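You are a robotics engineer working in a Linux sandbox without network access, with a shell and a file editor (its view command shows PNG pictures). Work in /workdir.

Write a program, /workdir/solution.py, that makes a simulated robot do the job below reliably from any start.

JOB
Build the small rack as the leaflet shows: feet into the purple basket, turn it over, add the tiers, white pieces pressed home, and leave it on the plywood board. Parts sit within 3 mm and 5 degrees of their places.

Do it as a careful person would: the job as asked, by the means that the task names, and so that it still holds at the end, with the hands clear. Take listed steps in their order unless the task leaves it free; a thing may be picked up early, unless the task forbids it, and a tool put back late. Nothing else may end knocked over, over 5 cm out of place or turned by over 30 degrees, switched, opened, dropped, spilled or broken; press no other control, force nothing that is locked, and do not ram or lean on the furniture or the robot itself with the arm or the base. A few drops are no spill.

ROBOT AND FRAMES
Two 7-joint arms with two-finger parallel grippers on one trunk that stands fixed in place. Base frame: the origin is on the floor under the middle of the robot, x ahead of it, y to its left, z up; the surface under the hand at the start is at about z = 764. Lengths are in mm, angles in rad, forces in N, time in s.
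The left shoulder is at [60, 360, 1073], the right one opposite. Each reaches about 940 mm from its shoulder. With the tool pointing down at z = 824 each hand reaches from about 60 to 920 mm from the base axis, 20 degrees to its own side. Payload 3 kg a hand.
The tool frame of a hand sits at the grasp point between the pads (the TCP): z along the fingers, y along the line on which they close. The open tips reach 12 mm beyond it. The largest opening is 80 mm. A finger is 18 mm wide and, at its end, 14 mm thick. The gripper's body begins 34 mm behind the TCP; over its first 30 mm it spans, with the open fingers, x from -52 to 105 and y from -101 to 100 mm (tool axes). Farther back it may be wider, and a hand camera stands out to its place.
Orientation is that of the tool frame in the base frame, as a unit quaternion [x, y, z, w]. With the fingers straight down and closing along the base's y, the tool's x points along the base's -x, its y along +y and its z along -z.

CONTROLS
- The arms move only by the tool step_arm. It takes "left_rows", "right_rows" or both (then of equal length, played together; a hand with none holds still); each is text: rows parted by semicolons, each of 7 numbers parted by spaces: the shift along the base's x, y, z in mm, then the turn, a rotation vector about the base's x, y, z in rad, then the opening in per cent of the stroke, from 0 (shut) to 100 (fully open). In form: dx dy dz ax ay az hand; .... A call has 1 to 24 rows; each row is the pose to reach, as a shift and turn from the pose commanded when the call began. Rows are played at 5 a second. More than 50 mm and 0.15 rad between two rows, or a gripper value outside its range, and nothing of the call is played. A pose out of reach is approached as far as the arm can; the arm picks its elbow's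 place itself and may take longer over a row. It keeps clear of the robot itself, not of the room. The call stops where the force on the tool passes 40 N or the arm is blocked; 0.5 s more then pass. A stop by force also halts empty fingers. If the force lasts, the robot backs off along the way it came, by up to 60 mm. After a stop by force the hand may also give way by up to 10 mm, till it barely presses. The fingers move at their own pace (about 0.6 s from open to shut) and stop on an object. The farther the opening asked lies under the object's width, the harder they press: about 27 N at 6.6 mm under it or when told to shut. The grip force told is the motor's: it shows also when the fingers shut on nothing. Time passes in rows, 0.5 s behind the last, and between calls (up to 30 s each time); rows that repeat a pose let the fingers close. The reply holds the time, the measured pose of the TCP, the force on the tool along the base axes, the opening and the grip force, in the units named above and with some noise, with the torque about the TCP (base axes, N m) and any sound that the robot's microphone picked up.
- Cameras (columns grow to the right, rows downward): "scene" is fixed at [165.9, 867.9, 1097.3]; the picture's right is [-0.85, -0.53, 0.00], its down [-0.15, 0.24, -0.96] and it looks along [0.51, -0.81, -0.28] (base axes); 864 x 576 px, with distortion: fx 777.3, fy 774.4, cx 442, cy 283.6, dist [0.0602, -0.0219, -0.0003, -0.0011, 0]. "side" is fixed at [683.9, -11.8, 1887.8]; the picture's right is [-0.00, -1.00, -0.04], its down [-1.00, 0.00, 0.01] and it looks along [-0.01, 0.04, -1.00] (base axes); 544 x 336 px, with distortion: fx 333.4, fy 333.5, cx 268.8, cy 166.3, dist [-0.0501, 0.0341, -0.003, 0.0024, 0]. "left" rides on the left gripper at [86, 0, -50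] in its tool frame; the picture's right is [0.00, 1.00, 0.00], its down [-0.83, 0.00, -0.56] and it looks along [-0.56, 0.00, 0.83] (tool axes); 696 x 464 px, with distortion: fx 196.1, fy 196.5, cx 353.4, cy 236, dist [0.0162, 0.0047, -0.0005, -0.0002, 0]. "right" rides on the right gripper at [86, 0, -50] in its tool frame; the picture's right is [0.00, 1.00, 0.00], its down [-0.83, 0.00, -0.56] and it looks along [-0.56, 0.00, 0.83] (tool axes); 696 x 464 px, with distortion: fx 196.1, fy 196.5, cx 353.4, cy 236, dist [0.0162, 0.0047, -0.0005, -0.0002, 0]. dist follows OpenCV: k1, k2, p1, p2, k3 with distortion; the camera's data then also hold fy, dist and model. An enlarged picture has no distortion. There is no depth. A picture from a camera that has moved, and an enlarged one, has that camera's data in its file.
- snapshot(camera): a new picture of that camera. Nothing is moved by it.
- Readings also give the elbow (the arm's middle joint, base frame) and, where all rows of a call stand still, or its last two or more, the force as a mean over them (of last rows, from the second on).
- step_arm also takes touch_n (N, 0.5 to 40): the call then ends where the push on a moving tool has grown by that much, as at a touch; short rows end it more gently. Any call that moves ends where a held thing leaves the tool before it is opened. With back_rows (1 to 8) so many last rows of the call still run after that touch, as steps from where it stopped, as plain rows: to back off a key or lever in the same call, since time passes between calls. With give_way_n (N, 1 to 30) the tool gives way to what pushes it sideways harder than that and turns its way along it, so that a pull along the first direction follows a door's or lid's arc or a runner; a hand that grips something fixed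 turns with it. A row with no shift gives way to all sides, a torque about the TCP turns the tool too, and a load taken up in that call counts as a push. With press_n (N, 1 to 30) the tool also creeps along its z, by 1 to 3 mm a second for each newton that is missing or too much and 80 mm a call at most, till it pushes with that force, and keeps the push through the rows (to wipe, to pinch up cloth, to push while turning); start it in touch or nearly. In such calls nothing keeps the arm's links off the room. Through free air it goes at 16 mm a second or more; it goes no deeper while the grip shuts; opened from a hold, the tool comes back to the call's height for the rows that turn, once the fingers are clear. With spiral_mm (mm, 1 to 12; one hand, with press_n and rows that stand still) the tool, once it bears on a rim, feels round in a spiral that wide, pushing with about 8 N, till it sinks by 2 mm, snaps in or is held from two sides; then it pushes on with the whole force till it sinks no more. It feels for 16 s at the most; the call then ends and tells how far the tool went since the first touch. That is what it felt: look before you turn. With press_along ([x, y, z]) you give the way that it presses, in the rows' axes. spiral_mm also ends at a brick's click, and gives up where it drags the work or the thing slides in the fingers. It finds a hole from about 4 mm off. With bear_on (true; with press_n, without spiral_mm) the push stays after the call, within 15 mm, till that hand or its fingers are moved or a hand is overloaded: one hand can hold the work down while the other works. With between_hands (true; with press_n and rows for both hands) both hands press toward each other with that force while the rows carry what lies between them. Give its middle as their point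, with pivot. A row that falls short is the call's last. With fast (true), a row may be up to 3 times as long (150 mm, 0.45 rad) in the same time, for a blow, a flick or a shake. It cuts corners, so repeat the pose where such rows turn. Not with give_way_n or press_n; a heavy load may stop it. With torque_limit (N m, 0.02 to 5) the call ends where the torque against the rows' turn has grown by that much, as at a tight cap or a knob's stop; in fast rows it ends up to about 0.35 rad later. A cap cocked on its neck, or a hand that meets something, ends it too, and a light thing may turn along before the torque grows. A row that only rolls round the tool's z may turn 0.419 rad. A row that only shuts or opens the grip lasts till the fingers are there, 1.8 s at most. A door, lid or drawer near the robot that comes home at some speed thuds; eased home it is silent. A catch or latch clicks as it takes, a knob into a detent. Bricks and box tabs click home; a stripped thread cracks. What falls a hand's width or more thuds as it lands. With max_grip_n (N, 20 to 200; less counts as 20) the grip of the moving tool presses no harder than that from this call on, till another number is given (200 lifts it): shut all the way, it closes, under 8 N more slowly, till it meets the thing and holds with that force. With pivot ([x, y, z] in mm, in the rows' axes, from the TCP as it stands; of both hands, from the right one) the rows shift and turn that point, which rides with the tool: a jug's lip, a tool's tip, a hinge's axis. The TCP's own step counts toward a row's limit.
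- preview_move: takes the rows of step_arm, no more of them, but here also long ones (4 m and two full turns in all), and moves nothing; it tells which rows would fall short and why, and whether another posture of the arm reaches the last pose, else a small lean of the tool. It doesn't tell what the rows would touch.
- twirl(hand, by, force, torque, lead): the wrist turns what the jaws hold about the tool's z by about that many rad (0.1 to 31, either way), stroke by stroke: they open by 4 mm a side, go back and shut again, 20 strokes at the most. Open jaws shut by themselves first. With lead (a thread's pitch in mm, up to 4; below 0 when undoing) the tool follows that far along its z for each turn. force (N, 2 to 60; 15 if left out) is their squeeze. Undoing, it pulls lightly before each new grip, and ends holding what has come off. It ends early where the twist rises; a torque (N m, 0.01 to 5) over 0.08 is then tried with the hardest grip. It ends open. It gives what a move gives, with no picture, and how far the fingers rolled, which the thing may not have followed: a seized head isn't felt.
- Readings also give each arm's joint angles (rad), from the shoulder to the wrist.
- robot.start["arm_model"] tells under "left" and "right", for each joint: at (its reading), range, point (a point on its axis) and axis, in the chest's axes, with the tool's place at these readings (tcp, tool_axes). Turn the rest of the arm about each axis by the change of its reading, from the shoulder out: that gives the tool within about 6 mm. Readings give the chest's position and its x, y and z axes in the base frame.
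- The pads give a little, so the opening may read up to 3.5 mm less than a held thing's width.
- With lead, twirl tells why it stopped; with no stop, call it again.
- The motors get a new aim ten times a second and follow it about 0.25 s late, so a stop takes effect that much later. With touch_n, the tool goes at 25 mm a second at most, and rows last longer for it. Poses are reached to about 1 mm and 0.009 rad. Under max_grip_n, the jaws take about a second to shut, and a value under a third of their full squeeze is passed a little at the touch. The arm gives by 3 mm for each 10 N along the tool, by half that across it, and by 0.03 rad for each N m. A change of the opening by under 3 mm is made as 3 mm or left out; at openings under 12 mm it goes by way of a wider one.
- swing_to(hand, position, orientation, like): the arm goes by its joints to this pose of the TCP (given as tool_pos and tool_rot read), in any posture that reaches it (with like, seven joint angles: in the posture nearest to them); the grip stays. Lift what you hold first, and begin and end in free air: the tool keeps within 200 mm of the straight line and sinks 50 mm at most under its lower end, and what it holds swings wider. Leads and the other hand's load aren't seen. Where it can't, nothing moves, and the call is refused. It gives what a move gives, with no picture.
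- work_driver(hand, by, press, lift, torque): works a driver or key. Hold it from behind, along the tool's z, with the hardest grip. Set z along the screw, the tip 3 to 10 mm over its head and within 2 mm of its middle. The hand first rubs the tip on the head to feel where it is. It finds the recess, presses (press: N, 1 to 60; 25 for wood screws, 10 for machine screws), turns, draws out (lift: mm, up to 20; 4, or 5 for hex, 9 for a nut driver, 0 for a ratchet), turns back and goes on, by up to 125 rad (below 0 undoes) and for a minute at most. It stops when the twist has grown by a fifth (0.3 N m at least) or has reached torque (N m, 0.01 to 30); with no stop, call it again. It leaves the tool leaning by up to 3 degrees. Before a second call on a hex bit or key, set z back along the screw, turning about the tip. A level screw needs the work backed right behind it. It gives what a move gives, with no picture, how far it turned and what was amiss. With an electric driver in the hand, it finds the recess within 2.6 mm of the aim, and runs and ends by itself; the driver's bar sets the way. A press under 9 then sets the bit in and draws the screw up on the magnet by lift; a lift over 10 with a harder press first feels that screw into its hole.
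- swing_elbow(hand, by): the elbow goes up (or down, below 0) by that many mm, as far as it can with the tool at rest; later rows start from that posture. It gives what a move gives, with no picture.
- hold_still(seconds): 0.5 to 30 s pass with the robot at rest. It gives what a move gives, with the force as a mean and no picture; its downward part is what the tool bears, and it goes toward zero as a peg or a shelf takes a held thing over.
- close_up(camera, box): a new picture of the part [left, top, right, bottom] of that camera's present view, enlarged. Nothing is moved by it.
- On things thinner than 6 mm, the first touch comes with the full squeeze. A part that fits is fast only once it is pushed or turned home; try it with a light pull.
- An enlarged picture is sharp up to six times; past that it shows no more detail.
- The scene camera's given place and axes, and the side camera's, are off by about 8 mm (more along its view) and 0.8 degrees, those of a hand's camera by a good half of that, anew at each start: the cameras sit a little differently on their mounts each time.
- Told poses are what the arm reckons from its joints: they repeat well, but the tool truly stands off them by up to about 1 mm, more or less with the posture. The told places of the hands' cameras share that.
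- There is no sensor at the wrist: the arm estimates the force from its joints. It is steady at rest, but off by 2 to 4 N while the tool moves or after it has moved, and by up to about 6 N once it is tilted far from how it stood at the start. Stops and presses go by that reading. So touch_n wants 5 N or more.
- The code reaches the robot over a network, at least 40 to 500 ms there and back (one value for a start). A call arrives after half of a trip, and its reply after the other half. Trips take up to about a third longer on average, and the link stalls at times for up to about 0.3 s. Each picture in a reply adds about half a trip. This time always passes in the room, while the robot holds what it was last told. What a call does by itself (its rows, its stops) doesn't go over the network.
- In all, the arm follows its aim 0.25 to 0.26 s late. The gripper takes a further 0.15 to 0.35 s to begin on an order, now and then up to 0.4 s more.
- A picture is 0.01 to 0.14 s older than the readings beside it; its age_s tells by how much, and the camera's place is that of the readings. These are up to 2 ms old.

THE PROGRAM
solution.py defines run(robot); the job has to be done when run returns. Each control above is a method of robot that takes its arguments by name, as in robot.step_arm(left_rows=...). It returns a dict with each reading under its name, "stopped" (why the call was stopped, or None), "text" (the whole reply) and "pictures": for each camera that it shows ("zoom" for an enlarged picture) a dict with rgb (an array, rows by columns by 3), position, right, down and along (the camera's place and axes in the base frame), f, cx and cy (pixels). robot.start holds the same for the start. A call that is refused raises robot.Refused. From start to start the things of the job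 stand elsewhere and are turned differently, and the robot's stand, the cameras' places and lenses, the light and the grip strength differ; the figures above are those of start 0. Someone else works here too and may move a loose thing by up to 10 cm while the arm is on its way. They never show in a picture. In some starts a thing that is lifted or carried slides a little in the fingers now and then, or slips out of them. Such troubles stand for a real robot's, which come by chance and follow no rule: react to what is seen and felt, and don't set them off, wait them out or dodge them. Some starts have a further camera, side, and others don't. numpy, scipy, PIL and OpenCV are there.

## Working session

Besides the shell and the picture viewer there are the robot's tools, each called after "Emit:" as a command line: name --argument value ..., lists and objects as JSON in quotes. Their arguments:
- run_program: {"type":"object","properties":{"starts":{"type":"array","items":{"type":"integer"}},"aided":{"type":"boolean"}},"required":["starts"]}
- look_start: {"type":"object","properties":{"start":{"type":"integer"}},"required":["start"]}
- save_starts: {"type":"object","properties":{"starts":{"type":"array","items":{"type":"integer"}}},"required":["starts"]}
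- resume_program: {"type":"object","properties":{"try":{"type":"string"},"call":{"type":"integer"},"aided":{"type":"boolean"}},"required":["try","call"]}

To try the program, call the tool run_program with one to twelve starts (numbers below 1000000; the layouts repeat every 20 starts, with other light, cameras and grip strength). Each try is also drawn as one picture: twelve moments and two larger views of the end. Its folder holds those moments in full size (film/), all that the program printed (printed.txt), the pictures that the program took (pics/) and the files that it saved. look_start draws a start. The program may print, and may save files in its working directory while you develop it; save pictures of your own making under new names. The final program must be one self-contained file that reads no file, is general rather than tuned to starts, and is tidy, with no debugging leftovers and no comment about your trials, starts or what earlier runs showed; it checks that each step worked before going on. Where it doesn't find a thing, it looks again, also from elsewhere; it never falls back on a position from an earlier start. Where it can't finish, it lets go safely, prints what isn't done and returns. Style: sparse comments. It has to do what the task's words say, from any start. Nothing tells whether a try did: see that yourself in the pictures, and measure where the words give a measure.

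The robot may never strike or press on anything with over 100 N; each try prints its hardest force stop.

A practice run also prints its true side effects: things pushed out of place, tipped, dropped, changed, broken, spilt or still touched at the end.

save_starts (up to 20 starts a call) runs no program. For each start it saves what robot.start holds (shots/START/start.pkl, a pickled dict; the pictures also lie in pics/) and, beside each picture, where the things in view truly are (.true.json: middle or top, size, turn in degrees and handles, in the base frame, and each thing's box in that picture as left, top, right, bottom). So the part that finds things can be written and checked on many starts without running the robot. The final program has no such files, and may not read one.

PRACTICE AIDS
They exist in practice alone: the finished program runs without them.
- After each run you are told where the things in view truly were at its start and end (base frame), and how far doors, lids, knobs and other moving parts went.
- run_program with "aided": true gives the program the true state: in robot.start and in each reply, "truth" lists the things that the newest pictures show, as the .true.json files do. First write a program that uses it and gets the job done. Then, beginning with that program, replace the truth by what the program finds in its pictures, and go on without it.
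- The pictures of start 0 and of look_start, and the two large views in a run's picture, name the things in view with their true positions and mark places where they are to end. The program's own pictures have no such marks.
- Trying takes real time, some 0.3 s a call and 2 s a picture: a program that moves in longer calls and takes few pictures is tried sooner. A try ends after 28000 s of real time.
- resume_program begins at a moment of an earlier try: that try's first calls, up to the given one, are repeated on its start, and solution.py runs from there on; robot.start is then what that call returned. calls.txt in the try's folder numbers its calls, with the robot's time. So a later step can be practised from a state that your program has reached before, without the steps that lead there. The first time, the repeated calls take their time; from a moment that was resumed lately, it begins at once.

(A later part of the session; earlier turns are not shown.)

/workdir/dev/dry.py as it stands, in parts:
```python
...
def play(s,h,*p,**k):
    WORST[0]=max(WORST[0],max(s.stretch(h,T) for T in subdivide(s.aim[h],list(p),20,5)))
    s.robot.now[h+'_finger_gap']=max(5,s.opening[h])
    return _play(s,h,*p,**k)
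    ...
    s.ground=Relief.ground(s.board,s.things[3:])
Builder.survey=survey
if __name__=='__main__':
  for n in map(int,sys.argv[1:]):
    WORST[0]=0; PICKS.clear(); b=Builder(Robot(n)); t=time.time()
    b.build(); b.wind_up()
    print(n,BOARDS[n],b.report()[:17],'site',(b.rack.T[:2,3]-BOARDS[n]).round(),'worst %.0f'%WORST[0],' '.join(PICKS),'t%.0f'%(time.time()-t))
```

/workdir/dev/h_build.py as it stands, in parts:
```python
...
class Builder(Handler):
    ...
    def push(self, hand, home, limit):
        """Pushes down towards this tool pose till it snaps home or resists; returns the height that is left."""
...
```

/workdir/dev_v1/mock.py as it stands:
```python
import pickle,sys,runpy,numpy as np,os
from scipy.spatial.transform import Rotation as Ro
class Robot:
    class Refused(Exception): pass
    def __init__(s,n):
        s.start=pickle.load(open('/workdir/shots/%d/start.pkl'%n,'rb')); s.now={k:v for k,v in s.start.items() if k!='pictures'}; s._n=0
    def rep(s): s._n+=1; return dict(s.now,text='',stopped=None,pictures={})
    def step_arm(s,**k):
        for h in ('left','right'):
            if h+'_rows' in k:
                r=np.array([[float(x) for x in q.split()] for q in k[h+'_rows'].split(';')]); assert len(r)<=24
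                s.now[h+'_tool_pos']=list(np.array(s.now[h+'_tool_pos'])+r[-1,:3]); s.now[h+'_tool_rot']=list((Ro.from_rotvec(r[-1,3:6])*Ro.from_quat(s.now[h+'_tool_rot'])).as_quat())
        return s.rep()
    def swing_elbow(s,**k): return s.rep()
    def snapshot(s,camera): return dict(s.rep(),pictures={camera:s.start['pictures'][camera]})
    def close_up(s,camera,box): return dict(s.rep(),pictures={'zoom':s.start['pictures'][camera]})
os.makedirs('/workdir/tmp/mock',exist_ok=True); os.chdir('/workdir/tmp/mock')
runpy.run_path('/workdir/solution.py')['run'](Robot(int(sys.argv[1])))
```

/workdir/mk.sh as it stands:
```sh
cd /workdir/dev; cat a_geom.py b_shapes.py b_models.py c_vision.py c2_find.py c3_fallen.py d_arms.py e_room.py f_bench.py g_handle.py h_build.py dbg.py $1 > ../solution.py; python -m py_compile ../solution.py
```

```bash
cd /workdir/dev; cat h_build.py
```

```text
# ---------------------------------------------------------------- building the rack

TIER = POST["side"] + BOSS
SEATED = (2, 2, 4, 3, 3, 1)
MOST_ACTIONS, MOST_TROUBLES = 90, 12


def end_places(z, flipped=False):
    return [shift(end * SOCKET_X, 0, z) @ turn("x", 180 * flipped) @ turn("z", -90) for end in (1, -1)]


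# The leaflet's stages: what goes onto the purple basket, and where in that basket's frame.
STAGES = [("foot", end_places(-BOSS, True)), ("side", end_places(0)), ("pink", [shift(z=TIER)]),
          ("side", end_places(TIER)), ("blue", [shift(z=2 * TIER)]), ("handle", end_places(2 * TIER))]
Step = namedtuple("Step", "stage name place")
STEPS = [Step(stage, name, place) for stage, (name, places) in enumerate(STAGES) for place in places]


class Builder(Handler):
    def __init__(self, robot):
        super().__init__(robot)
        self.rack, self.todo = None, list(STEPS)

    def due(self):
        return [step for step in self.todo if step.stage == self.todo[0].stage]

    def choose(self):
        """The step to do next and its part; the parts of a kind are shared out over all their places."""
        steps = [step for step in self.todo if step.name == self.todo[0].name]
        parts, due = self.named(steps[0].name), len(self.due())
        costs = np.zeros((len(steps), len(parts)))
        for j, part in enumerate(parts):
            ways = self.ways_to_take(part)
            for i, step in enumerate(steps):
                placing = self.placing(part, self.rack.T @ step.place)
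                costs[i, j] = min([way.cost + min(placing(way.hand, way.grip)[0], HANDOVER) for way in ways] + [1e4])
                costs[i, j] += 1e4 * (i < due and not ways) - 1e3 * (i < due and part.fallen)
        i, j = min((pair for pair in zip(*linear_sum_assignment(costs)) if pair[0] < due), key=costs.__getitem__)
        LOG("choose", costs.round().tolist(), i, j)
        return steps[i], parts[j]

    def push(self, hand, home, limit):
        """Pushes down towards this tool pose till it snaps home or resists; returns the height that is left."""
        arms = self.arms
        arms.heard, idle = "", arms.force(hand)[2]
        arms.move(hand, shift(z=9) @ home, step=2.5, pushing=True)
        for _ in range(16):
            off, force = arms.tool(hand)[:3, 3] - home[:3, 3], arms.force(hand)[2] - idle
            LOG("  push", off.round(1), arms.force(hand).round(0), arms.heard)
            snapped = "snap" in arms.heard and off[2] < 1 and force > 12
            if snapped or off[2] < -2.5 or force > (limit if off[2] < 8.5 else 10):
                break
            down = np.clip((limit + 1.5 - force) * 0.55, 1, 4)
            if arms.play(hand, shift(*-0.8 * off[:2], -down) @ arms.aim[hand], step=2, pushing=True):
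                break
        arms.play(hand, arms.tool(hand), step=8, pushing=True)
        return off[2]

    def seat(self, thing, place):
        """Sets the held thing into this place on the rack."""
        arms, rack, hand = self.arms, self.rack, thing.hand

        def home():
            return rack.T @ place @ inv(thing.T)

        LOG("SEAT", hand, thing.name, show(home() @ DOWN), arms.stretch(hand, home()), arms.now["t"])
        self.attempt = [(hand, home())]
        self.park(OTHER[hand])
        # A basket hides the rack from the hand's camera unless it is held to one side.
        is_basket = thing.name in COLOURS
        aside = is_basket * 65 * unit(rack.T[:2, 3] - home()[:2, 3])
        below = Body(rack.name, rack.T @ shift(z=max(place[2, 3] - TIER * is_basket, 0)))
        self.travel(hand, shift(*aside, 45 + 8 * is_basket) @ home())
        for far, height in ((True, 17), (False, 14)):
            view = self.look(hand, thing, below)
            self.confirm_held(view, thing)
            if far or not is_basket:
                self.confirm(view, rack)
            if far and is_basket:
                arms.move(hand, shift(z=48) @ home(), step=25, rest=0)
            arms.move(hand, shift(z=height) @ home(), step=12)
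        if not -2.5 < self.push(hand, home(), 10 if is_basket else 32) < (4 if is_basket else 8):
            arms.move(hand, shift(z=30) @ arms.aim[hand], step=10)
            raise Trouble("the %s part did not go into its place" % thing.name)
        self.let_go(thing)

    def misfit(self, part, place):
        """The part's pegs or sockets, and how far each is seen to stand off its place on the rack."""
        rack = self.rack
        whole = Body(rack.name, rack.T, rack.members + [(SHAPES[part.name], place)])
        below = Body(rack.name, rack.T @ shift(z=max(place[2, 3] - TIER * (part.name in COLOURS), 0)))
        views = self.scan(np.vstack([part.corners(), below.corners()]), 200, JOINT_VIEWS)
        locate(views, whole, self.besides(rack, part), grid(x=(8, 1.6), y=(8, 1.6), rz=(4, 2)), ON_BOARD)
        rack.T, part.T = whole.T, whole.T @ place
        locate(views, part, self.things, grid(z=(10, 2), ry=(4, 2), rx=(3, 3)), SEATED)
        tally = fit(views, [part, rack], [SEATED, ON_BOARD], self.things)
        LOG("misfit", part.name, show(inv(rack.T @ place) @ part.T), match(tally[0]), match(tally[1]), show(rack.T), views[0].name)
        DRAW(views[0], [part, rack], self.things, "misfit")
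        part.lost, rack.lost = match(tally[0]) < 0.55, match(tally[1]) < 0.55
        if part.lost or rack.lost:
            raise Trouble("the %s part is not seen in its place" % part.name)
        joints = box(2 * SOCKET_Y, 0) if part.name in POST else box(2 * SOCKET_X, 2 * SOCKET_Y)
        return joints, apply(inv(rack.T @ place) @ part.T, joints) - joints

    def press(self, spot):
        """Presses with shut fingers on this spot, a pose with its x along a rail or rim; returns the height left."""
        arms, relief = self.arms, self.relief(6)
        poses = [spot @ shift(z=12 + 0.1 * tilt) @ attitude(yaw, tilt) for yaw in (0, 180) for tilt in (-20, 0, 20)]
        option = cheapest((self.effort(hand, T, 40, self.clearance(hand, relief, HOUSING_POINTS)) + lean(T @ DOWN), hand, T)
                          for hand in HANDS for T in poses)
        if not option:
            raise Trouble("no hand can press there")
        _, hand, home = option
        LOG("PRESS", hand, show(home @ DOWN))
        self.park(OTHER[hand])
        arms.opening[hand] = 0
        self.travel(hand, shift(z=25) @ home)
        left = self.push(hand, home, 34)
        arms.move(hand, shift(z=40) @ home, step=15)
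        return left

    def secure(self, part, step):
        """Sees that a part in its place is home, pressing it further if need be, and counts it to the rack."""
        tolerance = 1.8
        for last in (False, False, True):
            joints, off = self.misfit(part, step.place)
            heights, aside = off[:, 2], np.linalg.norm(off[:, :2], axis=1).max()
            if heights.max() < tolerance and aside < 2.5:
                break
            missed = heights.max() > PEG - 1 or aside > 5
            if missed or last:
                part.jammed = missed or part.name in COLOURS
                raise Trouble("the %s part is not home" % part.name)
            high, place = joints[heights.argmax(), 0], self.rack.T @ step.place
            if part.name in COLOURS:
                self.press(place @ shift(x=high) @ turn("z", 90))
            elif self.press(place @ shift(0.4 * high * (part.name != "handle"), 0, RAIL[part.name])) < 1:
                tolerance = 3.0
        self.things.remove(part)
        self.rack.members.append((SHAPES[part.name], step.place))
        self.todo = [other for other in self.todo if other is not step]

    def stands(self):
        T = self.rack.T
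        return not self.rack.hand and lean(T) < 3 and abs(T[2, 3] - self.level - STANCE) < 5

    def well_placed(self):
        top = pose(self.rack.T[:3, 3] + 280 * EZ) @ DOWN
        handy = min(self.arms.stretch(hand, top) for hand in HANDS) < REACH - 20
        return self.stands() and handy and self.room(self.rack)(self.rack.T) > 0

    def target(self, thing):
        if thing is self.rack:
            return shift(z=STANCE) @ self.free_spot(thing, HANDS)
        return self.rack.T @ thing.step.place

    def deliver(self, thing):
        """Brings the held thing to its place, or to the other hand where this one can't."""
        hand, target, grip = thing.hand, self.target(thing), thing.grip._replace(T=inv(thing.T))
        effort, way_round = self.placing(thing, target)(hand, grip)
        if effort < np.inf and thing is self.rack:
            self.set_down(thing, target @ way_round)
            self.confirm(self.look(hand, thing), thing)
        elif effort < np.inf:
            self.seat(thing, thing.step.place @ way_round)
        elif option := self.handover(thing, [Way(0, hand, grip, 0)], target):
            self.hand_over(thing, *option[2:])
        else:
            self.set_aside(thing)

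    def advance(self):
        """Does the next thing that the state of the work calls for."""
        rack, self.attempt = self.rack, []
        held = next((thing for thing in self.things if thing.hand), None)
        lost = next((thing for thing in self.things if thing.lost), None)
        placed = [(part, step) for step in self.due() for part in self.named(step.name)
                  if not part.jammed and alike(part.T, rack.T @ step.place, 10, 12)]
        if held and held.lost:
            self.set_aside(held)
        elif lost:
            self.refind(lost)
        elif held:
            self.deliver(held)
        elif placed:
            self.secure(*placed[0])
        elif len(rack.members) == 3 and not self.well_placed():
            self.pick(rack, self.best_way(rack, self.target(rack)))
        elif len(rack.members) > 3 and not self.stands():
            raise Trouble("the rack does not stand")
        else:
            step, part = self.choose()
            part.step = step
            self.pick(part, self.best_way(part, self.target(part)))

    def build(self):
        self.survey()
        self.rack, troubles, upset = self.named("purple")[0], 0, False
        for _ in range(MOST_ACTIONS):
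            if not self.todo or troubles > MOST_TROUBLES:
                break
            try:
                if upset:
                    self.recover()
                upset = False
                self.advance()
            except (Trouble, self.arms.robot.Refused) as trouble:
                print("Trouble: %s" % trouble)
                LOG("TROUBLE", trouble, self.arms.heard)
                troubles, upset = troubles + 1, True

    def wind_up(self):
        """Leaves the hands empty and clear."""
        for _ in range(3):
            try:
                if self.todo:
                    self.recover()
                for thing in self.things:
                    if thing.hand:
                        thing.lost = True
                        self.set_aside(thing)
                for hand in HANDS:
                    self.park(hand)
                return
            except (Trouble, self.arms.robot.Refused) as trouble:
                print("Trouble: %s" % trouble)

    def report(self):
        if self.todo:
            return "Not done, still to be fitted: " + ", ".join(step.name for step in self.todo)
        corners = apply(inv(self.board) @ self.rack.T, box(2 * SOCKET_X, 2 * SOCKET_Y))
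        if not (self.stands() and np.all(np.abs(corners[:, :2]) < np.divide(BOARD, 2))):
            return "Not done: the rack is built, but does not stand on the board."
        return "The rack is built and stands on the board."


def run(robot):
    builder = Builder(robot)
    STATE(builder)
    try:
        builder.build()
    except (Trouble, robot.Refused) as trouble:
        print("Trouble: %s" % trouble)
    builder.wind_up()
    print(builder.report())
    LOG("end", builder.arms.now["t"], round(time.time() - T00))
```

```bash
cd /workdir; sh mk.sh; cat dev/load.py; time python dev/dry.py 0 7 10 13 16 2>&1 | cut -c1-420
```

```text
import pickle,sys,json,glob,os
for f in ('a_geom','b_shapes','b_models','c_vision','c2_find','c3_fallen','d_arms','e_room','f_bench','g_handle','h_build','dbg'):
    exec(compile(open('/workdir/dev/%s.py'%f).read(),f+'.py','exec'))
Arms.view_of=_view_of
def loadview(path,lens=None):
    d=pickle.load(open(path,'rb'))
    if lens is None:
        lens=Lens(d['picture']); lens.fix=d['fix']; lens.gains=d.get('gains',lens.gains)
    v=View(d['picture'],lens,d['tools'],d['gaps']); v.name=os.path.basename(path)[:-4]; v.cam=d['cam']; v.board=d.get('board'); v.truth=d.get('truth')
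    v.things=[]
    for n,T,h,m,*lost in d.get('things',[]):
        col=iter(COLOURS if n=='purple' else [n])
        b=Body(n,T,[(SHAPES[next(col) if k=='basket' else k],p) for k,p in m]); b.hand=h; b.lost=bool(lost and lost[0]); v.things.append(b)
    return v
class FakeRobot:
    def __init__(s,n): s.start=pickle.load(open('/workdir/shots/%d/start.pkl'%n,'rb'))
BOARDS={0:(685,60),1:(585,110),2:(635,210),3:(635,160),5:(635,160),6:(635,160),9:(635,160),4:(585,210),8:(585,210),7:(535,260),10:(735,210),11:(585,60),12:(685,210),18:(685,210),13:(635,110),14:(585,160),15:(585,160),16:(735,110),17:(685,160),19:(685,160)}
def true_bodies(n):
    x,y=BOARDS[n%20]
    d=[Body('purple',shift(x+20,y,772)@turn('z',90)@turn('x',180)),Body('pink',shift(x-88,y+275,818)@turn('z',90)),Body('blue',shift(x-88,y-275,818)@turn('z',90))]
    for k,dy in (('foot',175),('handle',235),('side',295),('side',355)):
        for s in (1,-1): d.append(Body(k,shift(x+80,y+dy*s,784)))
    return d
def start_views(n):
    r=FakeRobot(n); a=Arms(r)
    return a,{c:a.view_of(c,p) for c,p in r.start['pictures'].items()}
Trouble: the foot part did not go into its place
Trouble: the foot part did not go into its place
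Trouble: the foot part did not go into its place
Trouble: the foot part did not go into its place
Trouble: the foot part did not go into its place
Trouble: the foot part did not go into its place
Trouble: the foot part did not go into its place
Trouble: the foot part did not go into its place
Trouble: the foot part did not go into its place
Trouble: the foot part did not go into its place
Trouble: the foot part did not go into its place
Trouble: the foot part did not go into its place
Trouble: the foot part did not go into its place
0 (685, 60) Not done, still t site [20.  0.] worst 630 Lfo+175/0 <HO [ 555.  -40. 1032.] z[ 0.4 -0.2 -0.9] w[  6.  22. -35.] | z[-0.1  0.9 -0.3] w[79. 76. 22.]> <HO [ 555. -140. 1032.] z[-0.1  1.  -0.3] w[76. 81. 20.] | z[ 0.4 -0.2 -0.9] w[ 15.  23. -24.]> <HO [ 555.  -40. 1032.] z[ 0.7 -0.2 -0.7] w[100.  21.  39.] | z[ 0.2  1.  -0.1] w[101.  73.  -8.]> <HO [ 555. -140. 1032.] z[-0.1  1.  -0.1] w[82. 87. 12.] | z[ 0.
Trouble: the foot part did not go into its place
Trouble: the foot part did not go into its place
Trouble: the foot part did not go into its place
Trouble: the foot part did not go into its place
Trouble: the foot part did not go into its place
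Trouble: the foot part did not go into its place
Trouble: the foot part did not go into its place
Trouble: the foot part did not go into its place
Trouble: the foot part did not go into its place
Trouble: the foot part did not go into its place
Trouble: the foot part did not go into its place
Trouble: the foot part did not go into its place
Trouble: the foot part did not go into its place
7 (535, 260) Not done, still t site [20.  0.] worst 511 Lfo+175/0 <HO [ 405.   60. 1032.] z[ 0.4 -0.2 -0.9] w[ 12.  19. -27.] | z[-0.1  0.9 -0.3] w[95. 62. 23.]> <HO [ 485.   60. 1032.] z[-0.1  1.  -0.3] w[98. 62. 21.] | z[ 0.4 -0.2 -0.9] w[ -1.  16. -52.]> <HO [ 405.   60. 1037.] z[ 0.4 -0.2 -0.9] w[ 17.  21. -22.] | z[-0.1  1.  -0.3] w[94. 65. 21.]> <HO [ 485.   60. 1032.] z[-0.3  0.9 -0.2] w[87. 78. 41.] | z[ 0.2 
Trouble: the foot part did not go into its place
Trouble: the foot part did not go into its place
Trouble: the foot part did not go into its place
Trouble: the foot part did not go into its place
Trouble: the foot part did not go into its place
Trouble: the foot part did not go into its place
Trouble: the foot part did not go into its place
Trouble: the foot part did not go into its place
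Trouble: the foot part did not go into its place
Trouble: the foot part did not go into its place
Trouble: the foot part did not go into its place
Trouble: the foot part did not go into its place
Trouble: the foot part did not go into its place
10 (735, 210) Not done, still t site [20.  0.] worst 701 Lfo+175/0 <HO [ 605.   10. 1032.] z[ 0.4 -0.2 -0.9] w[ -2.  22. -49.] | z[-0.1  0.9 -0.3] w[83. 73. 23.]> <HO [ 605.   10. 1032.] z[-0.1  1.  -0.3] w[89. 70. 21.] | z[ 0.4 -0.2 -0.9] w[ -3.  19. -56.]> <HO [ 605.   10. 1032.] z[ 0.1 -0.9  0.5] w[-124.   98.   60.] | z[-0.1  0.9 -0.5] w[ 78.  63. -22.]> <HO [ 605.  110. 1032.] z[-0.3  0.9  0. ] w[ 95.  89. -48.]
Trouble: the foot part did not go into its place
Trouble: the foot part did not go into its place
Trouble: the foot part did not go into its place
Trouble: the foot part did not go into its place
Trouble: the foot part did not go into its place
Trouble: the foot part did not go into its place
Trouble: the foot part did not go into its place
Trouble: the foot part did not go into its place
Trouble: the foot part did not go into its place
Trouble: the foot part did not go into its place
Trouble: the foot part did not go into its place
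Trouble: the foot part did not go into its place
Trouble: the foot part did not go into its place
13 (635, 110) Not done, still t site [20.  0.] worst 573 Lfo+175/0 <HO [ 505.   10. 1032.] z[ 0.4 -0.2 -0.9] w[  6.  19. -36.] | z[-0.1  0.9 -0.3] w[85. 71. 23.]> <HO [ 505.  -90. 1032.] z[-0.1  1.  -0.3] w[82. 76. 21.] | z[ 0.4 -0.2 -0.9] w[ 18.  20. -22.]> <HO [ 505.   10. 1032.] z[ 0.4 -0.2 -0.9] w[ 13.  20. -30.] | z[-0.1  1.  -0.3] w[85. 73. 21.]> <HO [ 505.  -90. 1032.] z[-0.1  1.  -0.1] w[88. 82. 13.] | z[ 0.5
Trouble: the foot part did not go into its place
Trouble: the foot part did not go into its place
Trouble: the foot part did not go into its place
Trouble: the foot part did not go into its place
Trouble: the foot part did not go into its place
Trouble: the foot part did not go into its place
Trouble: the foot part did not go into its place
Trouble: the foot part did not go into its place
Trouble: the foot part did not go into its place
Trouble: the foot part did not go into its place
Trouble: the foot part did not go into its place
Trouble: the foot part did not go into its place
Trouble: the foot part did not go into its place
16 (735, 110) Not done, still t site [20.  0.] worst 681 Lfo+175/7 <HO [ 605.  -90. 1032.] z[ 0.3 -0.3 -0.9] w[ -8.  25. -46.] | z[-0.2  0.9 -0.3] w[72. 84. 25.]> <HO [ 605.  -90. 1032.] z[-0.1  1.  -0.3] w[80. 77. 20.] | z[ 0.4 -0.2 -0.9] w[  8.  23. -38.]> <HO [ 605.   10. 1032.] z[ 0.4 -0.2 -0.9] w[  4.  23. -45.] | z[-0.1  1.  -0.3] w[83. 75. 21.]> <HO [ 605.  -90. 1032.] z[-0.3  0.9 -0.2] w[72. 92. 40.] | z[ 0.2
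real	1m20.200s
user	1m20.293s
sys	0m0.136s
```

```bash
cd /workdir; python - <<'E'
s=open('dev/dry.py').read()
s=s.replace("Builder.survey=survey\n","Builder.survey=survey\ndef push(s,h,home,l):\n    s.arms.play(h,home); return 0.0\nBuilder.push=push\n")
open('dev/dry.py','w').write(s)
E
time python dev/dry.py 0 7 10 13 16 2>&1 | cut -c1-330
```

```text
0 (685, 60) The rack is built site [-85. -40.] worst 660 Lfo+175/0 Rfo-175/0 Lpu+0/0 <HO [ 555.  -40. 1032.] z[-0.5 -0.9  0.1] w[-88. 102. -61.] | z[ 0.3  0.9 -0.2] w[112.  60.  27.]> Lsi+295/0 Rsi-295/0 Lpi+275/8 Lsi+355/0 Rsi-355/0 Rbl-275/8 Lha+235/0 Rha-235/0 t11
7 (535, 260) The rack is built site [-75. -30.] worst 630 Lfo+175/0 Lfo-175/0 Lpu+0/0 <HO [ 405.   60. 1032.] z[-0.2 -0.9  0.2] w[-99. 100. -33.] | z[ 0.1  1.  -0.2] w[110.  61.  56.]> Lsi+295/0 Lsi+355/0 Lpi+275/8 Lsi-295/0 Lsi-355/0 Lbl-275/8 Lha+235/0 Rha-235/0 t11
10 (735, 210) The rack is built site [-75. -30.] worst 676 Lfo+175/0 Lfo-175/21 Lpu+0/0 <HO [ 605.   10. 1032.] z[-0.5 -0.9  0.1] w[-83. 106. -62.] | z[ 0.3  0.9 -0.2] w[116.  57.  26.]> Lsi+295/7 Rsi-355/14 Lpi+275/8 Lsi+355/14 Rsi-295/14 Lbl-275/8 Lha+235/7 Rha-235/28 t10
13 (635, 110) The rack is built site [-75. -30.] worst 632 Lfo+175/0 Rfo-175/0 Lpu+0/0 <HO [ 505.   10. 1032.] z[-0.2 -1.   0.1] w[-103.   90.  -63.] | z[-0.   1.  -0.2] w[96. 72. 31.]> Lsi+295/0 Rsi-355/0 Lpi+275/8 Lsi+355/0 Rsi-295/0 Rbl-275/8 Lha+235/0 Rha-235/0 t11
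16 (735, 110) The rack is built site [-75. -30.] worst 673 Lfo+175/7 Rfo-175/21 Lpu+0/0 <HO [ 605.  -90. 1032.] z[-0.5 -0.9  0.1] w[-91. 100. -57.] | z[ 0.3  0.9 -0.2] w[105.  65.  29.]> Lsi+295/7 Rsi-355/7 Lpi+275/8 Lsi+355/7 Rsi-295/7 Rbl-275/8 Lha+235/0 Rha-235/14 t11
real	0m55.899s
user	0m56.142s
sys	0m0.092s
```

Emit:
run_program --starts '[30,27,36,24]' --aided true

```text
start 30: the program ran to its end; ended at 683 s after 334 calls; force stops 0; side effects: none; picture: runs/015_start30/film.png
truly, at the start (base frame, mm): plywood board top [735.0, 210.0, 772.0], turned -90.0 degrees; purple basket middle [755.0, 210.0, 795.0], turned -90.0 degrees; small pink basket middle [647.0, 485.0, 795.0], turned -90.0 degrees; small blue basket middle [647.0, -65.0, 795.0], turned -90.0 degrees; small foot panel middle [815.0, 385.0, 801.0], turned -90.0 degrees; small foot panel middle [815.0, 35.0, 801.0], turned -90.0 degrees; small side panel middle [815.0, 505.0, 821.0], turned -90.0 degrees; small side panel middle [815.0, -85.0, 821.0], turned -90.0 degrees; small side panel middle [815.0, 565.0, 821.0], turned -90.0 degrees; small side panel middle [815.0, -145.0, 821.0], turned -90.0 degrees; arched handle middle [815.0, 445.0, 800.0], turned -90.0 degrees; arched handle middle [815.0, -25.0, 800.0], turned -90.0 degrees; rack parts board middle [735.0, 210.0, 774.0], turned -90.0 degrees
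truly, at the end (base frame, mm): plywood board top [735.0, 210.0, 772.0], turned -90.0 degrees; purple basket middle [660.0, 176.0, 821.0], turned -89.0 degrees; small pink basket middle [660.0, 176.0, 923.0], turned -89.0 degrees; small blue basket middle [660.0, 176.0, 1025.0], turned -89.0 degrees; small foot panel middle [661.0, 91.0, 800.0], turned -89.0 degrees; small foot panel middle [658.0, 261.0, 800.0], turned -89.0 degrees; small side panel middle [659.0, 261.0, 881.0], turned -89.0 degrees; small side panel middle [662.0, 91.0, 983.0], turned -89.0 degrees; small side panel middle [659.0, 261.0, 983.0], turned -89.0 degrees; small side panel middle [662.0, 91.0, 881.0], turned -89.0 degrees; arched handle middle [658.0, 261.0, 1064.0], turned -89.0 degrees; arched handle middle [661.0, 91.0, 1064.0], turned -89.0 degrees
truly, parts that move: right tool box catch turns from 0 (shut) to 100 (open) degrees: 0 at the start, 0 to 0 on the way, 0 at the end
The rack is built and stands on the board.

start 27: the program ran to its end; ended at 502 s after 323 calls; force stops 0; side effects: none; picture: runs/015_start27/film.png
truly, at the start (base frame, mm): plywood board top [535.0, 260.0, 772.0], turned -90.0 degrees; purple basket middle [555.0, 260.0, 795.0], turned -90.0 degrees; small pink basket middle [447.0, 535.0, 795.0], turned -90.0 degrees; small blue basket middle [447.0, -15.0, 795.0], turned -90.0 degrees; small foot panel middle [615.0, 435.0, 801.0], turned -90.0 degrees; small foot panel middle [615.0, 85.0, 801.0], turned -90.0 degrees; small side panel middle [615.0, 555.0, 821.0], turned -90.0 degrees; small side panel middle [615.0, -35.0, 821.0], turned -90.0 degrees; small side panel middle [615.0, 615.0, 821.0], turned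 -90.0 degrees; small side panel middle [615.0, -95.0, 821.0], turned -90.0 degrees; arched handle middle [615.0, 495.0, 800.0], turned -90.0 degrees; arched handle middle [615.0, 25.0, 800.0], turned -90.0 degrees; right tool box catch middle [738.0, -427.0, 896.0], turned to 0.0 degrees (shut 0.0, open 100.0); rack parts board middle [535.0, 260.0, 774.0], turned -90.0 degrees; rubber mallet middle [760.0, -250.0, 793.0], turned 6.0 degrees; spray bottle trigger middle [1067.0, -316.0, 989.0], turned to -0.0 degrees (shut 0.0, open 20.0)
truly, at the end (base frame, mm): plywood board top [535.0, 260.0, 772.0], turned -90.0 degrees; purple basket middle [450.0, 213.0, 821.0], turned -90.0 degrees; small pink basket middle [450.0, 212.0, 923.0], turned 90.0 degrees; small blue basket middle [451.0, 212.0, 1025.0], turned -90.0 degrees; small foot panel middle [450.0, 298.0, 800.0], turned -90.0 degrees; small foot panel middle [450.0, 128.0, 800.0], turned -90.0 degrees; small side panel middle [451.0, 298.0, 881.0], turned -90.0 degrees; small side panel middle [451.0, 297.0, 983.0], turned -90.0 degrees; small side panel middle [450.0, 128.0, 881.0], turned -90.0 degrees; small side panel middle [450.0, 127.0, 983.0], turned -90.0 degrees; arched handle middle [452.0, 297.0, 1064.0], turned -90.0 degrees; arched handle middle [450.0, 127.0, 1064.0], turned -90.0 degrees
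truly, parts that move: right tool box catch turns from 0 (shut) to 100 (open) degrees: 0 at the start, 0 to 0 on the way, 0 at the end; spray bottle trigger turns from 0 (shut) to 20 (open) degrees: -0 at the start, -0 to -0 on the way, -0 at the end
The rack is built and stands on the board.

start 36: the program ran to its end; ended at 756 s after 370 calls; force stops 0; side effects: none; picture: runs/015_start36/film.png
truly, at the start (base frame, mm): purple basket middle [755.0, 110.0, 795.0], turned -90.0 degrees; small pink basket middle [647.0, 385.0, 795.0], turned -90.0 degrees; small blue basket middle [647.0, -165.0, 795.0], turned -90.0 degrees; small foot panel middle [815.0, 285.0, 801.0], turned -90.0 degrees; small foot panel middle [815.0, -65.0, 801.0], turned -90.0 degrees; small side panel middle [815.0, 405.0, 821.0], turned -90.0 degrees; small side panel middle [815.0, -185.0, 821.0], turned -90.0 degrees; small side panel middle [815.0, 465.0, 821.0], turned -90.0 degrees; small side panel middle [815.0, -245.0, 821.0], turned -90.0 degrees; arched handle middle [815.0, 345.0, 800.0], turned -90.0 degrees; arched handle middle [815.0, -125.0, 800.0], turned -90.0 degrees; rack parts board middle [735.0, 110.0, 774.0], turned -90.0 degrees
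truly, at the end (base frame, mm): purple basket middle [651.0, 71.0, 821.0], turned -91.0 degrees; small pink basket middle [651.0, 70.0, 923.0], turned -91.0 degrees; small blue basket middle [651.0, 70.0, 1025.0], turned -91.0 degrees; small foot panel middle [652.0, 156.0, 800.0], turned -91.0 degrees; small foot panel middle [649.0, -14.0, 800.0], turned -91.0 degrees; small side panel middle [652.0, 156.0, 881.0], turned -91.0 degrees; small side panel middle [649.0, -15.0, 983.0], turned -91.0 degrees; small side panel middle [652.0, 155.0, 983.0], turned -91.0 degrees; small side panel middle [649.0, -14.0, 881.0], turned -91.0 degrees; arched handle middle [652.0, 155.0, 1064.0], turned -91.0 degrees; arched handle middle [649.0, -15.0, 1064.0], turned -91.0 degrees
truly, parts that move: right tool box catch turns from 0 (shut) to 100 (open) degrees: 0 at the start, 0 to 0 on the way, 0 at the end
Trouble: the purple part was not made out in the hand
The rack is built and stands on the board.

start 24: the program ran to its end; ended at 600 s after 341 calls; force stops 0; side effects: none; picture: runs/015_start24/film.png
truly, at the start (base frame, mm): plywood board top [585.0, 210.0, 772.0], turned -90.0 degrees; purple basket middle [605.0, 210.0, 795.0], turned -90.0 degrees; small pink basket middle [497.0, 485.0, 795.0], turned -90.0 degrees; small blue basket middle [497.0, -65.0, 795.0], turned -90.0 degrees; small foot panel middle [665.0, 385.0, 801.0], turned -90.0 degrees; small foot panel middle [665.0, 35.0, 801.0], turned -90.0 degrees; small side panel middle [665.0, 505.0, 821.0], turned -90.0 degrees; small side panel middle [665.0, -85.0, 821.0], turned -90.0 degrees; small side panel middle [665.0, 565.0, 821.0], turned -90.0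 degrees; small side panel middle [665.0, -145.0, 821.0], turned -90.0 degrees; arched handle middle [665.0, 445.0, 800.0], turned -90.0 degrees; arched handle middle [665.0, -25.0, 800.0], turned -90.0 degrees; rack parts board middle [585.0, 210.0, 774.0], turned -90.0 degrees; right tool box catch middle [788.0, -477.0, 896.0], turned to 0.0 degrees (shut 0.0, open 100.0); rack leaflet middle [862.0, 175.0, 897.0], turned -90.0 degrees; yellow t-shirt middle [512.0, -600.0, 786.0], its own corners (two of the hem, then the upper outer ends) [[461.0, -623.0, 767.0], [516.0, -594.0, 766.0], [544.0, -662.0, 765.0], [468.0, -485.0, 765.0]], the middle of its top edge [557.0, -565.0, 766.0], 22% lying open
truly, at the end (base frame, mm): plywood board top [585.0, 210.0, 772.0], turned -90.0 degrees; purple basket middle [510.0, 166.0, 821.0], turned -88.0 degrees; small pink basket middle [510.0, 166.0, 923.0], turned 92.0 degrees; small blue basket middle [510.0, 166.0, 1025.0], turned -88.0 degrees; small foot panel middle [507.0, 251.0, 800.0], turned -88.0 degrees; small foot panel middle [512.0, 81.0, 800.0], turned -88.0 degrees; small side panel middle [507.0, 251.0, 881.0], turned -88.0 degrees; small side panel middle [513.0, 81.0, 983.0], turned -88.0 degrees; small side panel middle [508.0, 251.0, 983.0], turned -88.0 degrees; small side panel middle [512.0, 81.0, 881.0], turned -88.0 degrees; arched handle middle [508.0, 251.0, 1064.0], turned -88.0 degrees; arched handle middle [513.0, 81.0, 1064.0], turned -88.0 degrees
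truly, parts that move: right tool box catch turns from 0 (shut) to 100 (open) degrees: 0 at the start, 0 to 0 on the way, 0 at the end
The rack is built and stands on the board.
```

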